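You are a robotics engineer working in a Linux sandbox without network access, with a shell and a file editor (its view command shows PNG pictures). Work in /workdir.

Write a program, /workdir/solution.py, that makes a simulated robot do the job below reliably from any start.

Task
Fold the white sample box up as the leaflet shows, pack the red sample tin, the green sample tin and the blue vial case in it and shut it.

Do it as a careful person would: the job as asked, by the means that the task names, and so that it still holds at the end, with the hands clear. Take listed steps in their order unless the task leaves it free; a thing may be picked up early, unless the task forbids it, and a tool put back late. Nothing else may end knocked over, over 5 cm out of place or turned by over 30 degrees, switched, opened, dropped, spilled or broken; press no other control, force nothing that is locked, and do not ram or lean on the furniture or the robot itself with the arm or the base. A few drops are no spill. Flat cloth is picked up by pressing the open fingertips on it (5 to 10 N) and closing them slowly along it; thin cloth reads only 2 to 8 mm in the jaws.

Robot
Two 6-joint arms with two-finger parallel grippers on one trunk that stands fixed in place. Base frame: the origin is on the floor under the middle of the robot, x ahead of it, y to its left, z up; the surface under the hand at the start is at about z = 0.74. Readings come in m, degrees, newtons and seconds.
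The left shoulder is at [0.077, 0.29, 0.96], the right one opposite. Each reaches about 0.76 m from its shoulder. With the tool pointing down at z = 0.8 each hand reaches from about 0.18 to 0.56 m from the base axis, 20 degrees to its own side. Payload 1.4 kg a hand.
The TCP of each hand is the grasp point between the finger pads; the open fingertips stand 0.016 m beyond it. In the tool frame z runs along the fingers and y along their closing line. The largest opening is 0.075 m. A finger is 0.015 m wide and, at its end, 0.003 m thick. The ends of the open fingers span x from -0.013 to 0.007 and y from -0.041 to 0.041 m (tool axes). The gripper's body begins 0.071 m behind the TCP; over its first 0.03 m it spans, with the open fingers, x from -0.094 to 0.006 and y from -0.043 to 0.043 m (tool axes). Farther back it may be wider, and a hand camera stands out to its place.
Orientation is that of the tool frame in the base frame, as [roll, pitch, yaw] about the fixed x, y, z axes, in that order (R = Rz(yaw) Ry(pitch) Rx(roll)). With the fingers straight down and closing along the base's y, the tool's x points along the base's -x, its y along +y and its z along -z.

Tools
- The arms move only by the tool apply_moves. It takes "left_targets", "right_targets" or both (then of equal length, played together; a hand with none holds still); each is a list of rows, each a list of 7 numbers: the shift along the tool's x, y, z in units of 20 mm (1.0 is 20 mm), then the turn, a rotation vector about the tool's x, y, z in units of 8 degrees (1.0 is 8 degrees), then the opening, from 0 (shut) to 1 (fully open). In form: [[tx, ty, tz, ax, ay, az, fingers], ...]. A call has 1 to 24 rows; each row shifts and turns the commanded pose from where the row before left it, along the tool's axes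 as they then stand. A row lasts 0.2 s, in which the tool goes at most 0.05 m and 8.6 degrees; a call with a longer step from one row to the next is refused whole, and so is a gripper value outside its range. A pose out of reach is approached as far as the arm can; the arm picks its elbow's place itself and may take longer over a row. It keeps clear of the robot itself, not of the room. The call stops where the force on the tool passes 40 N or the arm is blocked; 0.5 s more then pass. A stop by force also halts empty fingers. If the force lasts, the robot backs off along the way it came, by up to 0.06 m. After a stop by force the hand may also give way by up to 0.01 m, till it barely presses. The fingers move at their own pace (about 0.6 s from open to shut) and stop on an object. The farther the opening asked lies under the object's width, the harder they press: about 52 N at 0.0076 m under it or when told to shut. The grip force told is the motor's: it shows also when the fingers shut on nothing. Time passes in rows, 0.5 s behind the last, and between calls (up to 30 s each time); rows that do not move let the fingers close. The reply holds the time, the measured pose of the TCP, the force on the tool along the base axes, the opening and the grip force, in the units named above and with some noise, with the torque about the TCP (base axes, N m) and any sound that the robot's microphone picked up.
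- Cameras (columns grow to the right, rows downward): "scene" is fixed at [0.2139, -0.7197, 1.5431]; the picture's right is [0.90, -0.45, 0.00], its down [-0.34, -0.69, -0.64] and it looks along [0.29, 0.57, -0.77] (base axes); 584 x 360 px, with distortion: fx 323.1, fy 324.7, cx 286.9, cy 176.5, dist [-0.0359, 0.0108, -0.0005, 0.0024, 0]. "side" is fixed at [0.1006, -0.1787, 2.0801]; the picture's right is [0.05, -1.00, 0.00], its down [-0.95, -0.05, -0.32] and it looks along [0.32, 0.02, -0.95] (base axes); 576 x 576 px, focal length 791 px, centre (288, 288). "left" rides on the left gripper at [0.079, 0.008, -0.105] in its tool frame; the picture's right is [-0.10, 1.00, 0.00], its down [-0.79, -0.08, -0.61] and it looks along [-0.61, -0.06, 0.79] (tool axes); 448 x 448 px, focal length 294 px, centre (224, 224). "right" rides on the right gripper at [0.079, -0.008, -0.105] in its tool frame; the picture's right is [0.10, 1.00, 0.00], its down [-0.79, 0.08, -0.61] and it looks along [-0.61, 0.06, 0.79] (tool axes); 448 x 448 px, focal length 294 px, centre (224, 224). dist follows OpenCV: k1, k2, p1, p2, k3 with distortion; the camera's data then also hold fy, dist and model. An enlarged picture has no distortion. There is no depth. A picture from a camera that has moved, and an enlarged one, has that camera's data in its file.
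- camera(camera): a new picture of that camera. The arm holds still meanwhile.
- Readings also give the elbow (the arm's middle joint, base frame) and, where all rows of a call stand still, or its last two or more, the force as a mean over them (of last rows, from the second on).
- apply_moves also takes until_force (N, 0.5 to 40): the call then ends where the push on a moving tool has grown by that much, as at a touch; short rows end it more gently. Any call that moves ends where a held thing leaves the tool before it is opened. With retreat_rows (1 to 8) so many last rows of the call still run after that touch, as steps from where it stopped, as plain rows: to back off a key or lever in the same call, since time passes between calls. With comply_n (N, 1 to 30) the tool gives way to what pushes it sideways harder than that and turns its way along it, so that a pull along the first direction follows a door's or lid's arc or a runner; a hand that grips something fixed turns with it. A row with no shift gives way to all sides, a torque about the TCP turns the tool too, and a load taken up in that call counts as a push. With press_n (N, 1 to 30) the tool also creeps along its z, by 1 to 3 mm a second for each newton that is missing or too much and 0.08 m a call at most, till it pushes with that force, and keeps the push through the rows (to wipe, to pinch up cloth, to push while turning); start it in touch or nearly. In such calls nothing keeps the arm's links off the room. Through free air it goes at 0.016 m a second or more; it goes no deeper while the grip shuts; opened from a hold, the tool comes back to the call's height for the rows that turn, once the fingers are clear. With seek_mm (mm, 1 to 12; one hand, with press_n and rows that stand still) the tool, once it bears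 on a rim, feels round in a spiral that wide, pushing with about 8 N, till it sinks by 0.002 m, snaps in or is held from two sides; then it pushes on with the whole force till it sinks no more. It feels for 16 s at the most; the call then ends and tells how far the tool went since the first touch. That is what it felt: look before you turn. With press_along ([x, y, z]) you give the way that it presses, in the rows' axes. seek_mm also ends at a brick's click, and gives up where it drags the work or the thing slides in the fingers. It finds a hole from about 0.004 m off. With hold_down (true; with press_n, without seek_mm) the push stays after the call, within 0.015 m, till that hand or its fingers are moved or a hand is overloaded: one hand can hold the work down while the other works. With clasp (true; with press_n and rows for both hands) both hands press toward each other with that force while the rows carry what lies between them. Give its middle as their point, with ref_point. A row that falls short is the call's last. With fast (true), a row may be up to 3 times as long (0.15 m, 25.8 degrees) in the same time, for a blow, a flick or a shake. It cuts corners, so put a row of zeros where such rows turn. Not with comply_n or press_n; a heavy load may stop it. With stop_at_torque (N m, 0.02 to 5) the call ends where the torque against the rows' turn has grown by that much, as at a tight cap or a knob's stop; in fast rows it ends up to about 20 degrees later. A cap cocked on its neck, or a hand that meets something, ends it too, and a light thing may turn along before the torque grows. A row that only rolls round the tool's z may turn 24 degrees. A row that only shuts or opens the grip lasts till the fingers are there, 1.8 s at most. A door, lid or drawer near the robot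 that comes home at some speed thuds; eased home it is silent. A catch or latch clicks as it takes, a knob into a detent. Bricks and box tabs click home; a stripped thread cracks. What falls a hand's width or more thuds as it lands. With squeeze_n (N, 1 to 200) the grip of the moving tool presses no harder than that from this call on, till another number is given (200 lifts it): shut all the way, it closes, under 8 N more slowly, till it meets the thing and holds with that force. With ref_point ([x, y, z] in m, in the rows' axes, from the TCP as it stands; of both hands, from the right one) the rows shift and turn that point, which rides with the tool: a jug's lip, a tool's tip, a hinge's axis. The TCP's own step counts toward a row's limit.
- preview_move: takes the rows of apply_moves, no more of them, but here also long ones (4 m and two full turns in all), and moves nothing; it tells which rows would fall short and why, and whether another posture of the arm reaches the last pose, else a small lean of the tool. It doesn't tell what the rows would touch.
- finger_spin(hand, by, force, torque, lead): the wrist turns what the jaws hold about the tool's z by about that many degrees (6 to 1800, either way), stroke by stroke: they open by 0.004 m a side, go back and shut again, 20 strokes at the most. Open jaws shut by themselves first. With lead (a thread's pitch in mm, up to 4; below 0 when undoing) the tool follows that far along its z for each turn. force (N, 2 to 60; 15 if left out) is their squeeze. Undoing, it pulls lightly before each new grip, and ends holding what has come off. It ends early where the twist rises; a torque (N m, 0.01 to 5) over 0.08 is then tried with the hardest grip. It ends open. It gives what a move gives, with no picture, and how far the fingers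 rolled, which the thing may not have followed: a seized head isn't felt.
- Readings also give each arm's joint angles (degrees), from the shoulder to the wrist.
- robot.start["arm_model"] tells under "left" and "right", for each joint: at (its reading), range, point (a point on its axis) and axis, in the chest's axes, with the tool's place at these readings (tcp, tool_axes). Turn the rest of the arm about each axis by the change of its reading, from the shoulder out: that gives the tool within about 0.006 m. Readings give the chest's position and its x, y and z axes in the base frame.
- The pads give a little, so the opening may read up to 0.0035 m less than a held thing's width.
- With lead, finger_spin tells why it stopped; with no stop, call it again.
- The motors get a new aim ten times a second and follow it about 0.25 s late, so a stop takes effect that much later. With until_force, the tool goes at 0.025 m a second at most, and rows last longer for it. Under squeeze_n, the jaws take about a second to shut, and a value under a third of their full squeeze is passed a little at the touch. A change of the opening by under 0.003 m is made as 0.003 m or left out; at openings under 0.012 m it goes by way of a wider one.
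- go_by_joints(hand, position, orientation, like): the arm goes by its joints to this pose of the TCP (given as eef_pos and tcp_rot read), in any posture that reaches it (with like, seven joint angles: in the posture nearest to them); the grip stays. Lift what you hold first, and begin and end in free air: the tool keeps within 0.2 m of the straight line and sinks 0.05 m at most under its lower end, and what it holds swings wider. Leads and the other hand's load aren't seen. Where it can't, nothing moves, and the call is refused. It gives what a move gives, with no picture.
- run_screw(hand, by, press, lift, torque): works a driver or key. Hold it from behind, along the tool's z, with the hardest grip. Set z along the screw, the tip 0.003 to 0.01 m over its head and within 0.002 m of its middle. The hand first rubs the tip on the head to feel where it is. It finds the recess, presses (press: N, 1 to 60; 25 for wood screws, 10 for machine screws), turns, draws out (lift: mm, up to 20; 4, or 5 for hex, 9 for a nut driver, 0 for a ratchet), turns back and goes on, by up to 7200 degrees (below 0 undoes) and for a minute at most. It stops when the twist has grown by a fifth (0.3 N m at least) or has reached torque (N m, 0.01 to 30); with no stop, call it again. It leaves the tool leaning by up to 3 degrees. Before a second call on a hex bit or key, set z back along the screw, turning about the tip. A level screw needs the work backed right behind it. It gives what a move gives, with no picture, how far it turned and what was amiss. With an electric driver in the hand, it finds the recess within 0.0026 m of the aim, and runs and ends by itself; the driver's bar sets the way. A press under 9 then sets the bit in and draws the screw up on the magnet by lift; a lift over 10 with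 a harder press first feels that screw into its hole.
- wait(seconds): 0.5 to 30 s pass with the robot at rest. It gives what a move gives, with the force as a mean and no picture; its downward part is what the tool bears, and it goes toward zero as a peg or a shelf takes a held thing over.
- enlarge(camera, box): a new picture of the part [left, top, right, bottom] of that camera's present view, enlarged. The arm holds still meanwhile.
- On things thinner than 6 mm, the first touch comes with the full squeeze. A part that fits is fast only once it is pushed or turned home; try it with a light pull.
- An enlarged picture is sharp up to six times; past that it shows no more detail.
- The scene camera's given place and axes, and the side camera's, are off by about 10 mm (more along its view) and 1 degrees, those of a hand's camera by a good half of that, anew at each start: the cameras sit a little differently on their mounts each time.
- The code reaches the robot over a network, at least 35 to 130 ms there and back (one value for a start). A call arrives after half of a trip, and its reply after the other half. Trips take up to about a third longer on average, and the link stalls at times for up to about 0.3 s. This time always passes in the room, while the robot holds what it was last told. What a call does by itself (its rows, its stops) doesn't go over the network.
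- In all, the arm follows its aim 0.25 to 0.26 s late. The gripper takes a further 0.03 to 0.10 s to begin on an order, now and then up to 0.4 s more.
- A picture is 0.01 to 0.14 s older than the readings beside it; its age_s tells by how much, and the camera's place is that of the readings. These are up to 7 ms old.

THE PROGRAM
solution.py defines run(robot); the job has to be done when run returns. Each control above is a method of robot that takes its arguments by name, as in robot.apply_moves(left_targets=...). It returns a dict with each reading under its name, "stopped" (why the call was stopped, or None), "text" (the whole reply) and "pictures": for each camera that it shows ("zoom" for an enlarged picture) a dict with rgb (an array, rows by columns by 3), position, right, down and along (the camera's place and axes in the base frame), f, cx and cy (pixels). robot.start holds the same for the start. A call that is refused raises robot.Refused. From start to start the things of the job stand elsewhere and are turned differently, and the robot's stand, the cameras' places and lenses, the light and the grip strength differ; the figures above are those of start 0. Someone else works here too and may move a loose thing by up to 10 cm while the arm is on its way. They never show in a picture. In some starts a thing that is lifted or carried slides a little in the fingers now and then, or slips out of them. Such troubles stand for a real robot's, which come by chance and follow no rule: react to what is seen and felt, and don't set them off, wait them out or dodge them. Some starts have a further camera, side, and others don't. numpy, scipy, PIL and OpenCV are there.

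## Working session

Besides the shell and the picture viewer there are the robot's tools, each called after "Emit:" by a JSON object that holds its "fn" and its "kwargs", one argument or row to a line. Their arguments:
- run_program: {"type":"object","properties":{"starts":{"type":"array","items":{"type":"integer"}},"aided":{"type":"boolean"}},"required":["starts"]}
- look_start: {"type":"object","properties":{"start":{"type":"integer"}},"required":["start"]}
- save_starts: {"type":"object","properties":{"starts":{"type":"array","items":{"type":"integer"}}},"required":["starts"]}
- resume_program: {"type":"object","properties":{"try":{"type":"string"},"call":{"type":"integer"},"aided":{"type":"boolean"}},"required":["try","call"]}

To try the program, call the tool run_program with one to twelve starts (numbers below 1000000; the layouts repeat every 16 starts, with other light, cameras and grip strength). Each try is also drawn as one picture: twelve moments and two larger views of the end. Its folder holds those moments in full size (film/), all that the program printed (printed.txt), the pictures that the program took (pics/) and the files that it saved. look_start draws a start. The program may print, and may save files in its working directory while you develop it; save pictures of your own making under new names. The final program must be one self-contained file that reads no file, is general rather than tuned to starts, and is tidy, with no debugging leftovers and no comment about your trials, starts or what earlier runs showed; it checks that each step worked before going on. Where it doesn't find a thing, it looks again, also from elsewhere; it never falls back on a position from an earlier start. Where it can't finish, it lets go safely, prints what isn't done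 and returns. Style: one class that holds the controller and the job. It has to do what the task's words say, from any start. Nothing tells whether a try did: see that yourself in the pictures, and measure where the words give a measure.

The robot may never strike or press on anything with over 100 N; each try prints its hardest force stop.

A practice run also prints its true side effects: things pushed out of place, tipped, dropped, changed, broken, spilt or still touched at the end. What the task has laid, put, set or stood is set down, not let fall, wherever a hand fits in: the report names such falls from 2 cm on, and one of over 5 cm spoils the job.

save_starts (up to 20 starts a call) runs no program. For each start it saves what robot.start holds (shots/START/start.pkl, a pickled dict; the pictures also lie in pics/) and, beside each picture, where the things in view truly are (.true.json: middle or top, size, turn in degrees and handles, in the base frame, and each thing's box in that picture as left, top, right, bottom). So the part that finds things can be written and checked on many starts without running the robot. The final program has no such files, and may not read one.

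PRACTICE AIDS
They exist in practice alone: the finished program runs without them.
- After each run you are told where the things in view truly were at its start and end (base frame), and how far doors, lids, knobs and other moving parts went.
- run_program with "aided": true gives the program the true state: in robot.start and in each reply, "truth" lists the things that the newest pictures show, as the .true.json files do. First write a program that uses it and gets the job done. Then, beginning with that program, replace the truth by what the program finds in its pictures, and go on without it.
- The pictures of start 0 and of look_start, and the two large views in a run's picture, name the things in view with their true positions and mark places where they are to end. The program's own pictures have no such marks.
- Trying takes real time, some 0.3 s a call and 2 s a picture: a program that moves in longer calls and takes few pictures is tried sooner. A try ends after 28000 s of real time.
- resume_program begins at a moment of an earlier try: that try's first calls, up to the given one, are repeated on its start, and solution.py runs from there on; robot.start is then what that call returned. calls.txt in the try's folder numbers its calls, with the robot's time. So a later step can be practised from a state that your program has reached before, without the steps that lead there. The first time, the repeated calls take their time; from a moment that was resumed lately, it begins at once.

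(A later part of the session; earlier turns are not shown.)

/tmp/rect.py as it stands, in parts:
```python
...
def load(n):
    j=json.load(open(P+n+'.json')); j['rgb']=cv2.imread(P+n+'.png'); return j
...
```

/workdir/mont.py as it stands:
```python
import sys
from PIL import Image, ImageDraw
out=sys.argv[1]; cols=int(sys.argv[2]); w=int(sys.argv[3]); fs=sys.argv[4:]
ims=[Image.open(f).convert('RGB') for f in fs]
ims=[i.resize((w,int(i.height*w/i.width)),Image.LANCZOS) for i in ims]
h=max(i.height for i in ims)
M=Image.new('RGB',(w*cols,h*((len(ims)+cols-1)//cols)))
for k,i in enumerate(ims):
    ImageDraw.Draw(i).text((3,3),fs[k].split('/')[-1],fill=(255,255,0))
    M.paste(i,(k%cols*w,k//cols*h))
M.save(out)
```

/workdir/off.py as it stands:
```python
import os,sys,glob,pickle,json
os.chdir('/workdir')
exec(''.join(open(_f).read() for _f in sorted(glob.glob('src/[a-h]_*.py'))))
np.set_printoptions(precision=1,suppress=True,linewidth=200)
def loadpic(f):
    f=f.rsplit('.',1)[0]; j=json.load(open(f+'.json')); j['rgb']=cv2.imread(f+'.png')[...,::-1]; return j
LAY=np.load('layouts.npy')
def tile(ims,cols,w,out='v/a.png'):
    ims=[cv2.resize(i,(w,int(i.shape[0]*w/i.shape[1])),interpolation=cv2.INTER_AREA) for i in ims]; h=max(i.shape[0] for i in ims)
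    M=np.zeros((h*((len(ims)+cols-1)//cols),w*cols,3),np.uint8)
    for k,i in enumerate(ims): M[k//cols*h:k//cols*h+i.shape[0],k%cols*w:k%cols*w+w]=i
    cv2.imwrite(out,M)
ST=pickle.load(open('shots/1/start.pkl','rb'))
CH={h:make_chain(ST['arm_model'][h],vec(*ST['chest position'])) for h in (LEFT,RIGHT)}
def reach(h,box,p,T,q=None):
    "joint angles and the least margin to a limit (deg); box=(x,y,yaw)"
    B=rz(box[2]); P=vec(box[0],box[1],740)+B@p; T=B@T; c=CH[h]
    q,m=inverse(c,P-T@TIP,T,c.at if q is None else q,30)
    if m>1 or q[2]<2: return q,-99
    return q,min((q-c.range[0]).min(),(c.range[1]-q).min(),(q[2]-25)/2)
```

Emit:
{"fn": "run_program", "kwargs": {
  "starts": [15,14],
  "aided": true
}}

```text
start 15: the program crashed; ended at 87 s after 40 calls; force stops 0; side effects: shipper right side is still touched; picture: runs/035_start15/film.png
truly, at the start (base frame, m): white sample box middle [0.353, -0.045, 0.741], turned -172.0 degrees; red sample tin middle [0.588, 0.24, 0.75], turned 145.0 degrees; white sample box inside top [0.353, -0.047, 0.743], turned -172.0 degrees; green sample tin middle [0.267, 0.242, 0.75], turned -108.0 degrees; blue vial case middle [0.358, 0.295, 0.75], turned -3.0 degrees; white sample box right side middle [0.243, -0.061, 0.741], turned to 0.0 degrees (shut 90.0, open 0.0); white sample box right front ear middle [0.228, 0.045, 0.741], turned to -0.0 degrees (shut 90.0, open 0.0); white sample box front wall middle [0.338, 0.06, 0.741], turned to -0.0 degrees (shut 90.0, open 0.0); white sample box wall top middle [0.334, 0.088, 0.741], turned to -0.0 degrees (shut 90.0, open 0.0); white sample box inner wall middle [0.33, 0.115, 0.741], turned to 0.0 degrees (shut 90.0, open 0.0); white sample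 box right back ear middle [0.258, -0.166, 0.741], turned to 0.0 degrees (shut 90.0, open 0.0); white sample box back wall middle [0.368, -0.15, 0.741], turned to -0.0 degrees (shut 90.0, open 0.0); white sample box left side middle [0.463, -0.029, 0.741], turned to 0.0 degrees (shut 90.0, open 0.0); white sample box left front ear middle [0.447, 0.077, 0.741], turned to -0.0 degrees (shut 90.0, open 0.0); white sample box left back ear middle [0.478, -0.134, 0.741], turned to 0.0 degrees (shut 90.0, open 0.0); white sample box right lid wing middle [0.283, -0.268, 0.741], turned to 0.0 degrees (shut 90.0, open 0.0)
truly, at the end (base frame, m): white sample box middle [0.41, -0.053, 0.741], turned -179.0 degrees; red sample tin middle [0.588, 0.24, 0.75], turned 145.0 degrees; white sample box inside top [0.41, -0.055, 0.743], turned -179.0 degrees; green sample tin middle [0.267, 0.242, 0.75], turned -108.0 degrees; blue vial case middle [0.358, 0.295, 0.75], turned -3.0 degrees; white sample box right side middle [0.298, -0.056, 0.742], turned to 0.4 degrees (shut 90.0, open 0.0); white sample box right back ear middle [0.301, -0.161, 0.742], turned to 0.5 degrees (shut 90.0, open 0.0); white sample box back wall middle [0.412, -0.159, 0.742], turned to 0.1 degrees (shut 90.0, open 0.0); white sample box right front ear middle [0.296, 0.052, 0.742], turned to 0.4 degrees (shut 90.0, open 0.0); white sample box front wall middle [0.407, 0.053, 0.742], turned to 0.4 degrees (shut 90.0, open 0.0); white sample box right lid wing middle [0.314, -0.266, 0.742], turned to 0.1 degrees (shut 90.0, open 0.0); white sample box wall top middle [0.406, 0.081, 0.742], turned to -0.0 degrees (shut 90.0, open 0.0); white sample box lid middle [0.415, -0.26, 0.742], turned to -0.1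 degrees (shut 90.0, open 0.0); white sample box inner wall middle [0.406, 0.108, 0.742], turned to -0.0 degrees (shut 90.0, open 0.0); white sample box left side middle [0.518, -0.051, 0.752], turned to 24.7 degrees (shut 90.0, open 0.0); white sample box left back ear middle [0.521, -0.156, 0.752], turned to 0.5 degrees (shut 90.0, open 0.0)
truly, parts that move: white sample box right side turns from 90 (shut) to 0 (open) degrees: 0 at the start, 0 to 1.3 on the way, 0.4 at the end; white sample box right front ear turns from 90 (shut) to 0 (open) degrees: -0 at the start, -0 to 0.4 on the way, 0.4 at the end; white sample box front wall turns from 90 (shut) to 0 (open) degrees: -0 at the start, -0 to 0.6 on the way, 0.4 at the end; white sample box wall top turns from 90 (shut) to 0 (open) degrees: -0 at the start, -0 to -0 on the way, -0 at the end; white sample box inner wall turns from 90 (shut) to 0 (open) degrees: 0 at the start, 0 to 0 on the way, -0 at the end; white sample box right back ear turns from 90 (shut) to 0 (open) degrees: 0 at the start, 0 to 0.5 on the way, 0.5 at the end; white sample box back wall turns from 90 (shut) to 0 (open) degrees: -0 at the start, -0 to 0.2 on the way, 0.1 at the end; white sample box left side turns from 90 (shut) to 0 (open) degrees: 0 at the start, 0 to 53 on the way, 24.7 at the end
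4 look r ok 184 / 200 dp [-1.4 -8.8 -2.7] dr [-1.   2.8  0.3] 
10 look r ok 236 / 242 dp [ 14.5 -25.5   1.3] dr [-0.9 -0.4 -5.7] 
   box [376.1 -29.5 740.    5.6]  | d [-1.1 0.5 -0.5 0.4] t0
15 look r ok 253 / 259 dp [  8.1 -22.    0.2] dr [-0.1 -0.1 -3.4] 
   box [383.8 -29.  740.    3.3]  | d [ 1.2 -0. -0.5 0.7] t0
20 look r ok 249 / 256 dp [ 10.5 -25.7   0. ] dr [-0.1 -0.  -1.4] 
   box [383.1 -24.9 740.    1.4]  | d [-0.1 2.9 -0.5 0.6] t0
24 look r ok 254 / 253 dp [-4.   7.8  0.1] dr [ 0.  -0.1 -0.2] 
   box [399.  -57.5 740.    0.2]  | d [ 1.  2.5 -0.5 0.8] t0
MARK std call 24 t=53
26 look r ok 192 / 193 dp [0.6 1.7 1.7] dr [ 0.1  0.  -0.1] 
32 roll r [ 99.5 -45.7  16. ] e [-4.3  4.3 -3.9] r [0.9 0.7 0.5] F [-1.5  0.5 16. ] w 42.2 g 10 fs=53 | d [ 1.4 3.4 -0.5 1. ] t0
34 look r ok 196 / 201 dp [-9.3 -0.9  0.1] dr [-0.1  0.2 -0.5] fs=26
36 look r ok 155 / 160 dp [-1.9 -6.5 -1.2] dr [-0.8  0.2 -0.2] 
Traceback (most recent call last):
  File "solution.py", line 817, in run
    s.folds[nm] = s.pinch(h, hinge, outward, length, yaw, roll); s.look(h, {nm: 4})
                  ~~~~~~~^^^^^^^^^^^^^^^^^^^^^^^^^^^^^^^^^^^^^^
  File "solution.py", line 647, in pinch
    self.move({hand: path})
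    ~~~~~~~~~^^^^^^^^^^^^^^
  File "solution.py", line 467, in move
    rows = self.plan(paths, step, swing, rest)
  File "solution.py", line 496, in plan
    poses = {hand: self.command_for(self.arms[hand], start[0] + (goal[0] - start[0]) * part,
                   ~~~~~~~~~~~~~~~~^^^^^^^^^^^^^^^^^^^^^^^^^^^^^^^^^^^^^^^^^^^^^^^^^^^^^^^^^
  File "solution.py", line 457, in command_for
    raise Mishap(f'a pose is out of reach {np.round(q)} {miss:.0f}')
<run_path>.Mishap: a pose is out of reach [ 35.  72.  55.  93.  65. -65.] 0

start 14: the program crashed; ended at 85 s after 34 calls; force stops 0; side effects: shipper is still touched; shipper right side is still touched; picture: runs/035_start14/film.png
truly, at the start (base frame, m): white sample box middle [0.449, -0.041, 0.741], turned 159.0 degrees; red sample tin middle [0.385, 0.234, 0.75], turned 1.0 degrees; white sample box inside top [0.448, -0.042, 0.743], turned 159.0 degrees; green sample tin middle [0.458, 0.22, 0.75], turned 84.0 degrees; blue vial case middle [0.55, 0.235, 0.75], turned -29.0 degrees; white sample box right back ear middle [0.307, -0.1, 0.741], turned to 0.0 degrees (shut 90.0, open 0.0); white sample box right side middle [0.345, -0.001, 0.741], turned to 0.0 degrees (shut 90.0, open 0.0); white sample box right lid wing middle [0.279, -0.201, 0.741], turned to 0.0 degrees (shut 90.0, open 0.0); white sample box back wall middle [0.411, -0.14, 0.741], turned to -0.0 degrees (shut 90.0, open 0.0); white sample box right front ear middle [0.383, 0.099, 0.741], turned to -0.0 degrees (shut 90.0, open 0.0); white sample box lid middle [0.374, -0.234, 0.741], turned to 0.0 degrees (shut 90.0, open 0.0); white sample box front wall middle [0.487, 0.059, 0.741], turned to -0.0 degrees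 (shut 90.0, open 0.0); white sample box wall top middle [0.497, 0.085, 0.741], turned to -0.0 degrees (shut 90.0, open 0.0); white sample box inner wall middle [0.506, 0.11, 0.741], turned to 0.0 degrees (shut 90.0, open 0.0); white sample box left back ear middle [0.514, -0.179, 0.741], turned to 0.0 degrees (shut 90.0, open 0.0); white sample box left side middle [0.552, -0.08, 0.741], turned to 0.0 degrees (shut 90.0, open 0.0)
truly, at the end (base frame, m): white sample box middle [0.402, -0.019, 0.741], turned 163.0 degrees; red sample tin middle [0.385, 0.234, 0.75], turned 1.0 degrees; white sample box inside top [0.402, -0.02, 0.743], turned 163.0 degrees; green sample tin middle [0.458, 0.22, 0.75], turned 84.0 degrees; blue vial case middle [0.55, 0.235, 0.75], turned -29.0 degrees; white sample box right side middle [0.296, 0.015, 0.741], turned to 0.1 degrees (shut 90.0, open 0.0); white sample box right back ear middle [0.265, -0.086, 0.742], turned to 0.8 degrees (shut 90.0, open 0.0); white sample box back wall middle [0.37, -0.12, 0.742], turned to 0.2 degrees (shut 90.0, open 0.0); white sample box right front ear middle [0.328, 0.117, 0.742], turned to 0.5 degrees (shut 90.0, open 0.0); white sample box front wall middle [0.434, 0.083, 0.742], turned to 0.7 degrees (shut 90.0, open 0.0); white sample box right lid wing middle [0.243, -0.189, 0.742], turned to 0.7 degrees (shut 90.0, open 0.0); white sample box wall top middle [0.442, 0.109, 0.742], turned to 0.0 degrees (shut 90.0, open 0.0); white sample box lid middle [0.34, -0.216, 0.742], turned to -0.2 degrees (shut 90.0, open 0.0); white sample box inner wall middle [0.45, 0.136, 0.743], turned to 0.0 degrees (shut 90.0, open 0.0); white sample box left side middle [0.508, -0.052, 0.742], turned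 to 0.1 degrees (shut 90.0, open 0.0); white sample box left back ear middle [0.476, -0.153, 0.742], turned to 1.1 degrees (shut 90.0, open 0.0)
truly, parts that move: white sample box right back ear turns from 90 (shut) to 0 (open) degrees: 0 at the start, 0 to 0.9 on the way, 0.8 at the end; white sample box right side turns from 90 (shut) to 0 (open) degrees: 0 at the start, 0 to 2.4 on the way, 0.1 at the end; white sample box right lid wing turns from 90 (shut) to 0 (open) degrees: 0 at the start, 0 to 0.7 on the way, 0.7 at the end; white sample box back wall turns from 90 (shut) to 0 (open) degrees: -0 at the start, -0 to 0.3 on the way, 0.2 at the end; white sample box right front ear turns from 90 (shut) to 0 (open) degrees: -0 at the start, -0 to 0.5 on the way, 0.5 at the end; white sample box lid turns from 90 (shut) to 0 (open) degrees: 0 at the start, -0.3 to 0 on the way, -0.2 at the end; white sample box front wall turns from 90 (shut) to 0 (open) degrees: -0 at the start, -0 to 0.8 on the way, 0.7 at the end; white sample box wall top turns from 90 (shut) to 0 (open) degrees: -0 at the start, -0 to -0 on the way, 0 at the end
4 look r ok 160 / 162 dp [-2.4  1.6 -2.2] dr [ 1.4 -1.   0.2] 
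11 look r ok 118 / 119 dp [  1.2 -21.8   2.1] dr [ 0.4 -0.1 14.6] 
   box [410.9 -30.2 740.  -19.4] nbe=1 | d [ 7.1 0.2 -0.5 0.4] t0
18 look r BAD 8 / 183 dp [-0. -0. -0.] dr [-0.  0. -0.] 
   box [395.  -50.  740.   -3.4] fs=1 nbe=1 | d [ 8.  31.  -0.5 -14.6] t0
MARK std call 18 t=51
20 look r ok 211 / 212 dp [15.8 -4.7 -1.8] dr [-0.2  0.1 14.2] 
26 roll r [107.6 -55.7  17. ] e [ 3.9 -5.7 -2.9] r [-0.4 -0.3 -0.7] F [ 4.9 -1.2 14.6] w 35.0 g 0 fbe=1 nbe=1 | d [ 3.5 -0.6 -0.5 -0.6] t0
28 look r ok 181 / 206 dp [-5.5 -0.6 -0.5] dr [0.1 0.  0. ] fs=17
30 look r ok 106 / 106 dp [-1.3  2.2 -0.5] dr [-0.2 -0.   0.1] 
Traceback (most recent call last):
  File "solution.py", line 817, in run
    s.folds[nm] = s.pinch(h, hinge, outward, length, yaw, roll); s.look(h, {nm: 4})
                  ~~~~~~~^^^^^^^^^^^^^^^^^^^^^^^^^^^^^^^^^^^^^^
  File "solution.py", line 647, in pinch
    self.move({hand: path})
    ~~~~~~~~~^^^^^^^^^^^^^^
  File "solution.py", line 467, in move
    rows = self.plan(paths, step, swing, rest)
  File "solution.py", line 496, in plan
    poses = {hand: self.command_for(self.arms[hand], start[0] + (goal[0] - start[0]) * part,
                   ~~~~~~~~~~~~~~~~^^^^^^^^^^^^^^^^^^^^^^^^^^^^^^^^^^^^^^^^^^^^^^^^^^^^^^^^^
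  File "solution.py", line 457, in command_for
    raise Mishap(f'a pose is out of reach {np.round(q)} {miss:.0f}')
<run_path>.Mishap: a pose is out of reach [ 37.  74.  49.  89.  55. -45.] 0
```

```bash
cd /workdir
ls shots/1 shots/1/pics; python3 - <<'EOF'
exec(open('off.py').read())
for n in range(16):
    T={}
    for f in glob.glob(f'shots/{n}/pics/*.true.json'):
        j=json.load(open(f)); j=j if isinstance(j,list) else j.get('things',j)
        for t in j: T[t['name']]=t
    o=[k for k in T if not k.startswith('white sample box')]
    print(n,(LAY[n]*(1000,1000,57.3)).round(),*[(k[:4],*(np.array(T[k].get('centre',T[k].get('top')))[:2]*1000).round().astype(int).tolist()) for k in sorted(o)])
EOF
python3 mont.py v/a.png 4 400 $(for n in 0 1 2 3 4 5 6 7 8 9 10 11 12 13 14 15; do ls shots/$n/pics/*side.png; done)
```

```text
shots/1:
pics
start.pkl

shots/1/pics:
000_left.json
000_left.png
000_left.true.json
000_right.json
000_right.png
000_right.true.json
000_scene.json
000_scene.png
000_scene.true.json
000_side.json
000_side.png
000_side.true.json
0 [ 515. -199.  -14.] ('blue', 654, 147) ('gree', 470, 84) ('red ', 554, 121)
1 [ 413.  -60. -348.] ('blue', 313, 186) ('gree', 442, 226) ('red ', 609, 261)
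2 [ 460. -203. -344.] ('blue', 637, -30) ('gree', 484, 89) ('red ', 646, 112)
3 [ 458. -235.  -11.] ('blue', 557, 104) ('gree', 390, 223) ('red ', 377, 67)
4 [ 446. -243. -337.] ('blue', 649, 95) ('gree', 448, 20) ('red ', 398, 110)
5 [ 493. -259. -359.] ('blue', 597, 14) ('gree', 501, 120) ('red ', 477, -9)
6 [ 353. -139. -336.] ('blue', 432, 291) ('gree', 516, 75) ('red ', 654, 135)
7 [ 459.  -33. -354.] ('blue', 657, 14) ('gree', 630, 142) ('red ', 415, 246)
8 [ 507.  -41. -331.] ('blue', 551, 266) ('gree', 413, 282) ('red ', 384, 182)
9 [ 389. -340.   -6.] ('blue', 509, 110) ('box ', 719, -207) ('gree', 264, 38) ('red ', 404, 111)
10 [ 480. -111.   -3.] ('blue', 470, 178) ('gree', 348, 104) ('red ', 591, 116)
11 [ 468. -182. -355.] ('blue', 623, 126) ('gree', 517, 145) ('red ', 405, 253)
12 [ 407. -133.  -27.] ('blue', 514, 268) ('gree', 512, 163) ('red ', 340, 133)
13 [ 433. -218.  -30.] ('blue', 497, 69) ('gree', 409, 101) ('red ', 355, 218)
14 [449. -41. -21.] ('blue', 550, 235) ('gree', 458, 220) ('red ', 385, 234)
15 [ 353.  -45. -352.] ('blue', 358, 295) ('gree', 267, 242) ('red ', 588, 240)
```

View /workdir/v/a.png

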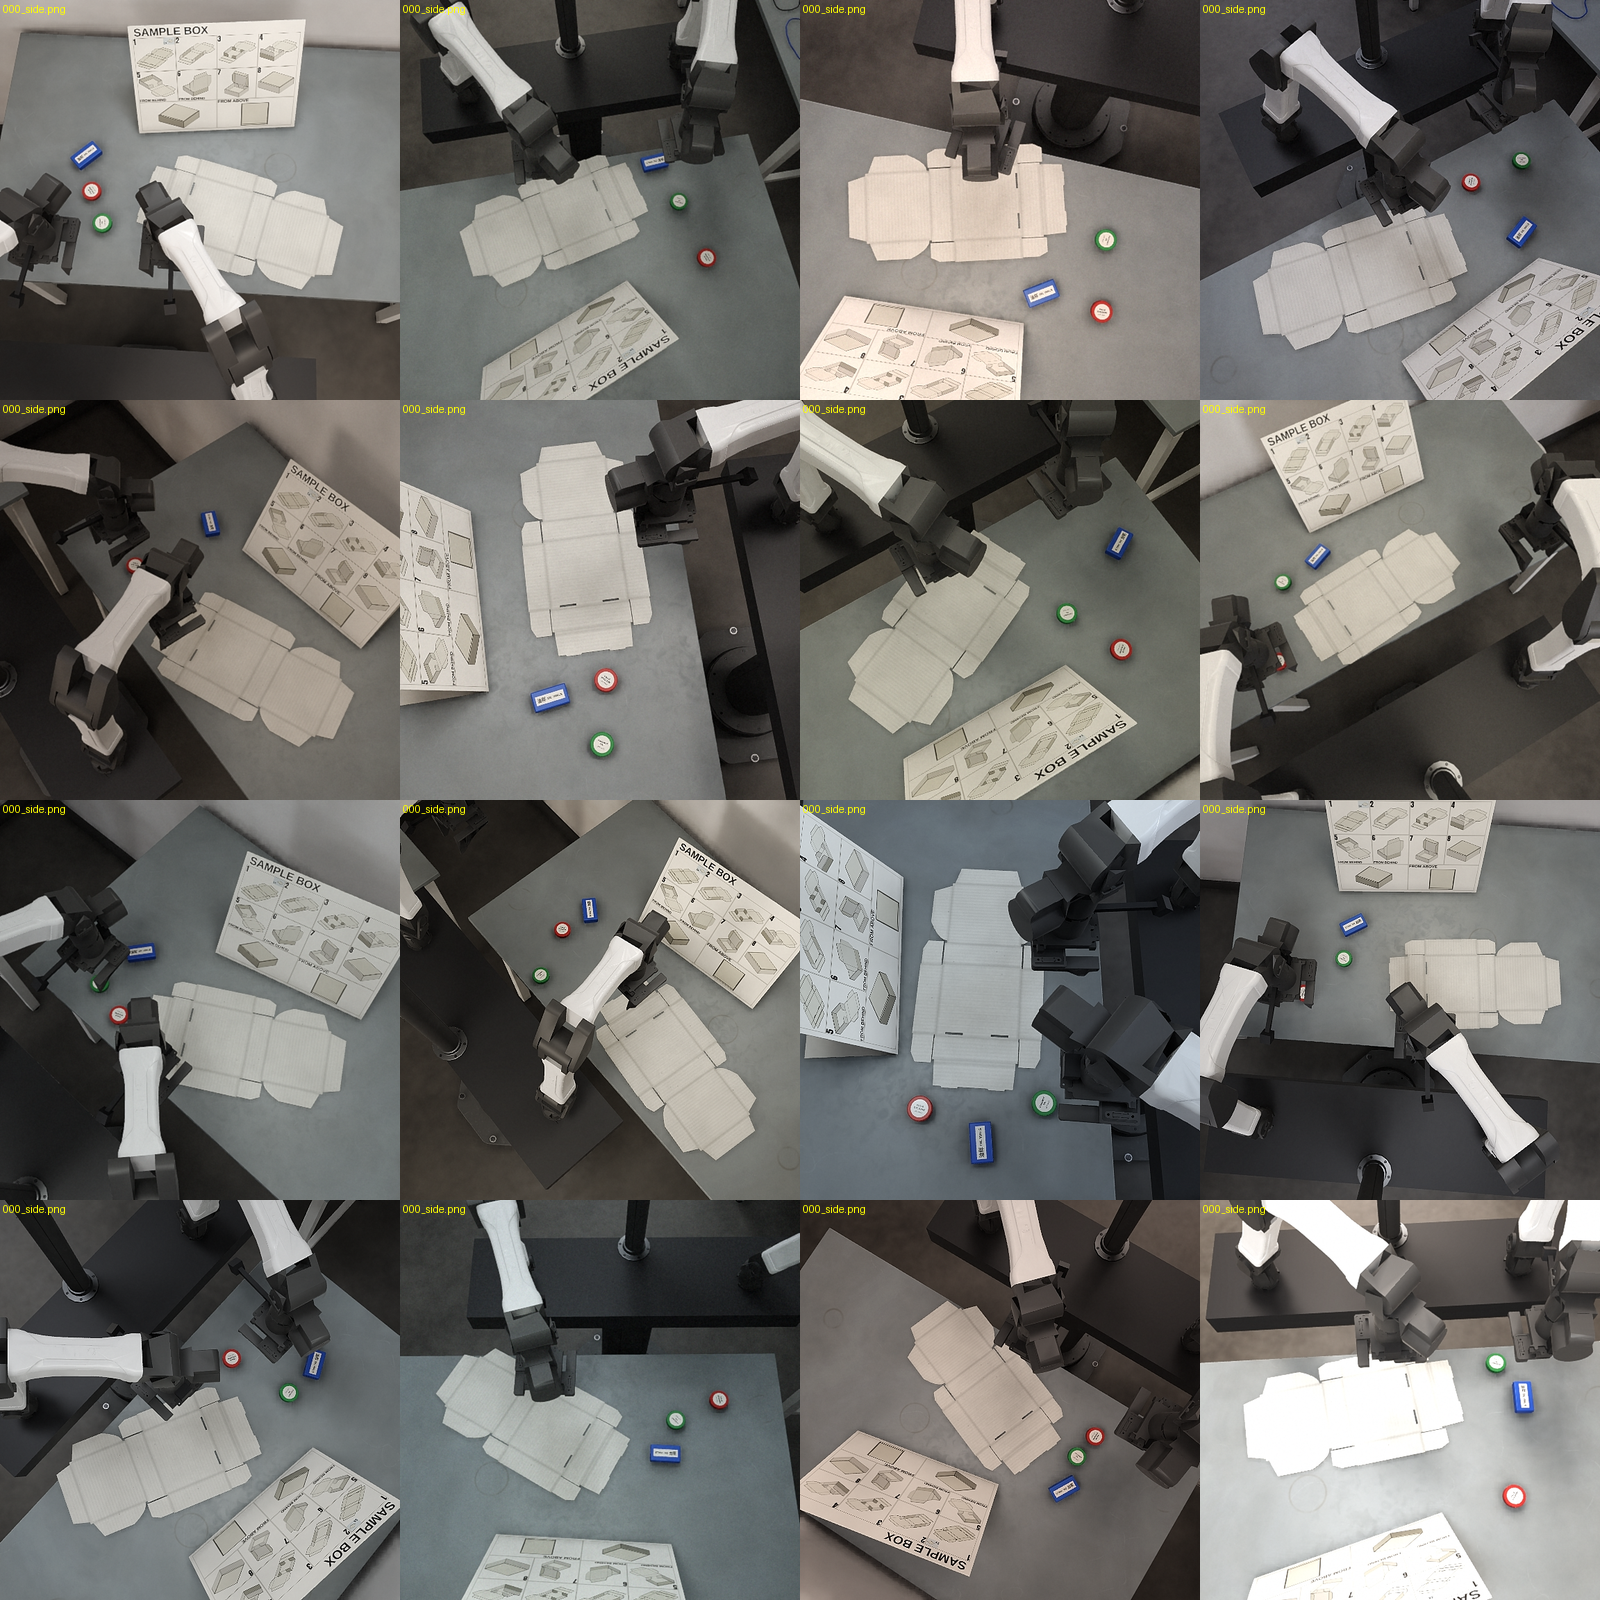

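```bash
cd /workdir && ls && ls runs | tail -5 && cat mk.sh && wc -l src/*.py
```

```text
cal.pkl
dev.py
exp
kin.py
last.sh
layouts.npy
lib0.py
lib1.py
mk.sh
mont.py
off.py
old
pics
runs
shots
solution.py
src
start0
v
vis.py
032_start15
033_start15
034_start15
035_start14
035_start15
#!/bin/bash
# mk.sh exp.py [mark.pkl] : library + debug layer + experiment (+ saved state for resume_program) -> solution.py
cd /workdir; cat src/[a-h]_*.py src/x_dbg.py $1 > solution.py
[ -n "$2" ] && python3 -c "
import base64,zlib,pickle;b=open('$2','rb').read();print('SAVED=%r'%base64.b64encode(zlib.compress(b)));import sys;print('resume at call',pickle.loads(b)['n'],file=sys.stderr)" >> solution.py
python3 -c "import ast;ast.parse(open('/workdir/solution.py').read())"
  207 src/a_geom.py
  134 src/b_vision.py
  247 src/c_ctl.py
  148 src/d_fold.py
   72 src/x_dbg.py
  808 total
```

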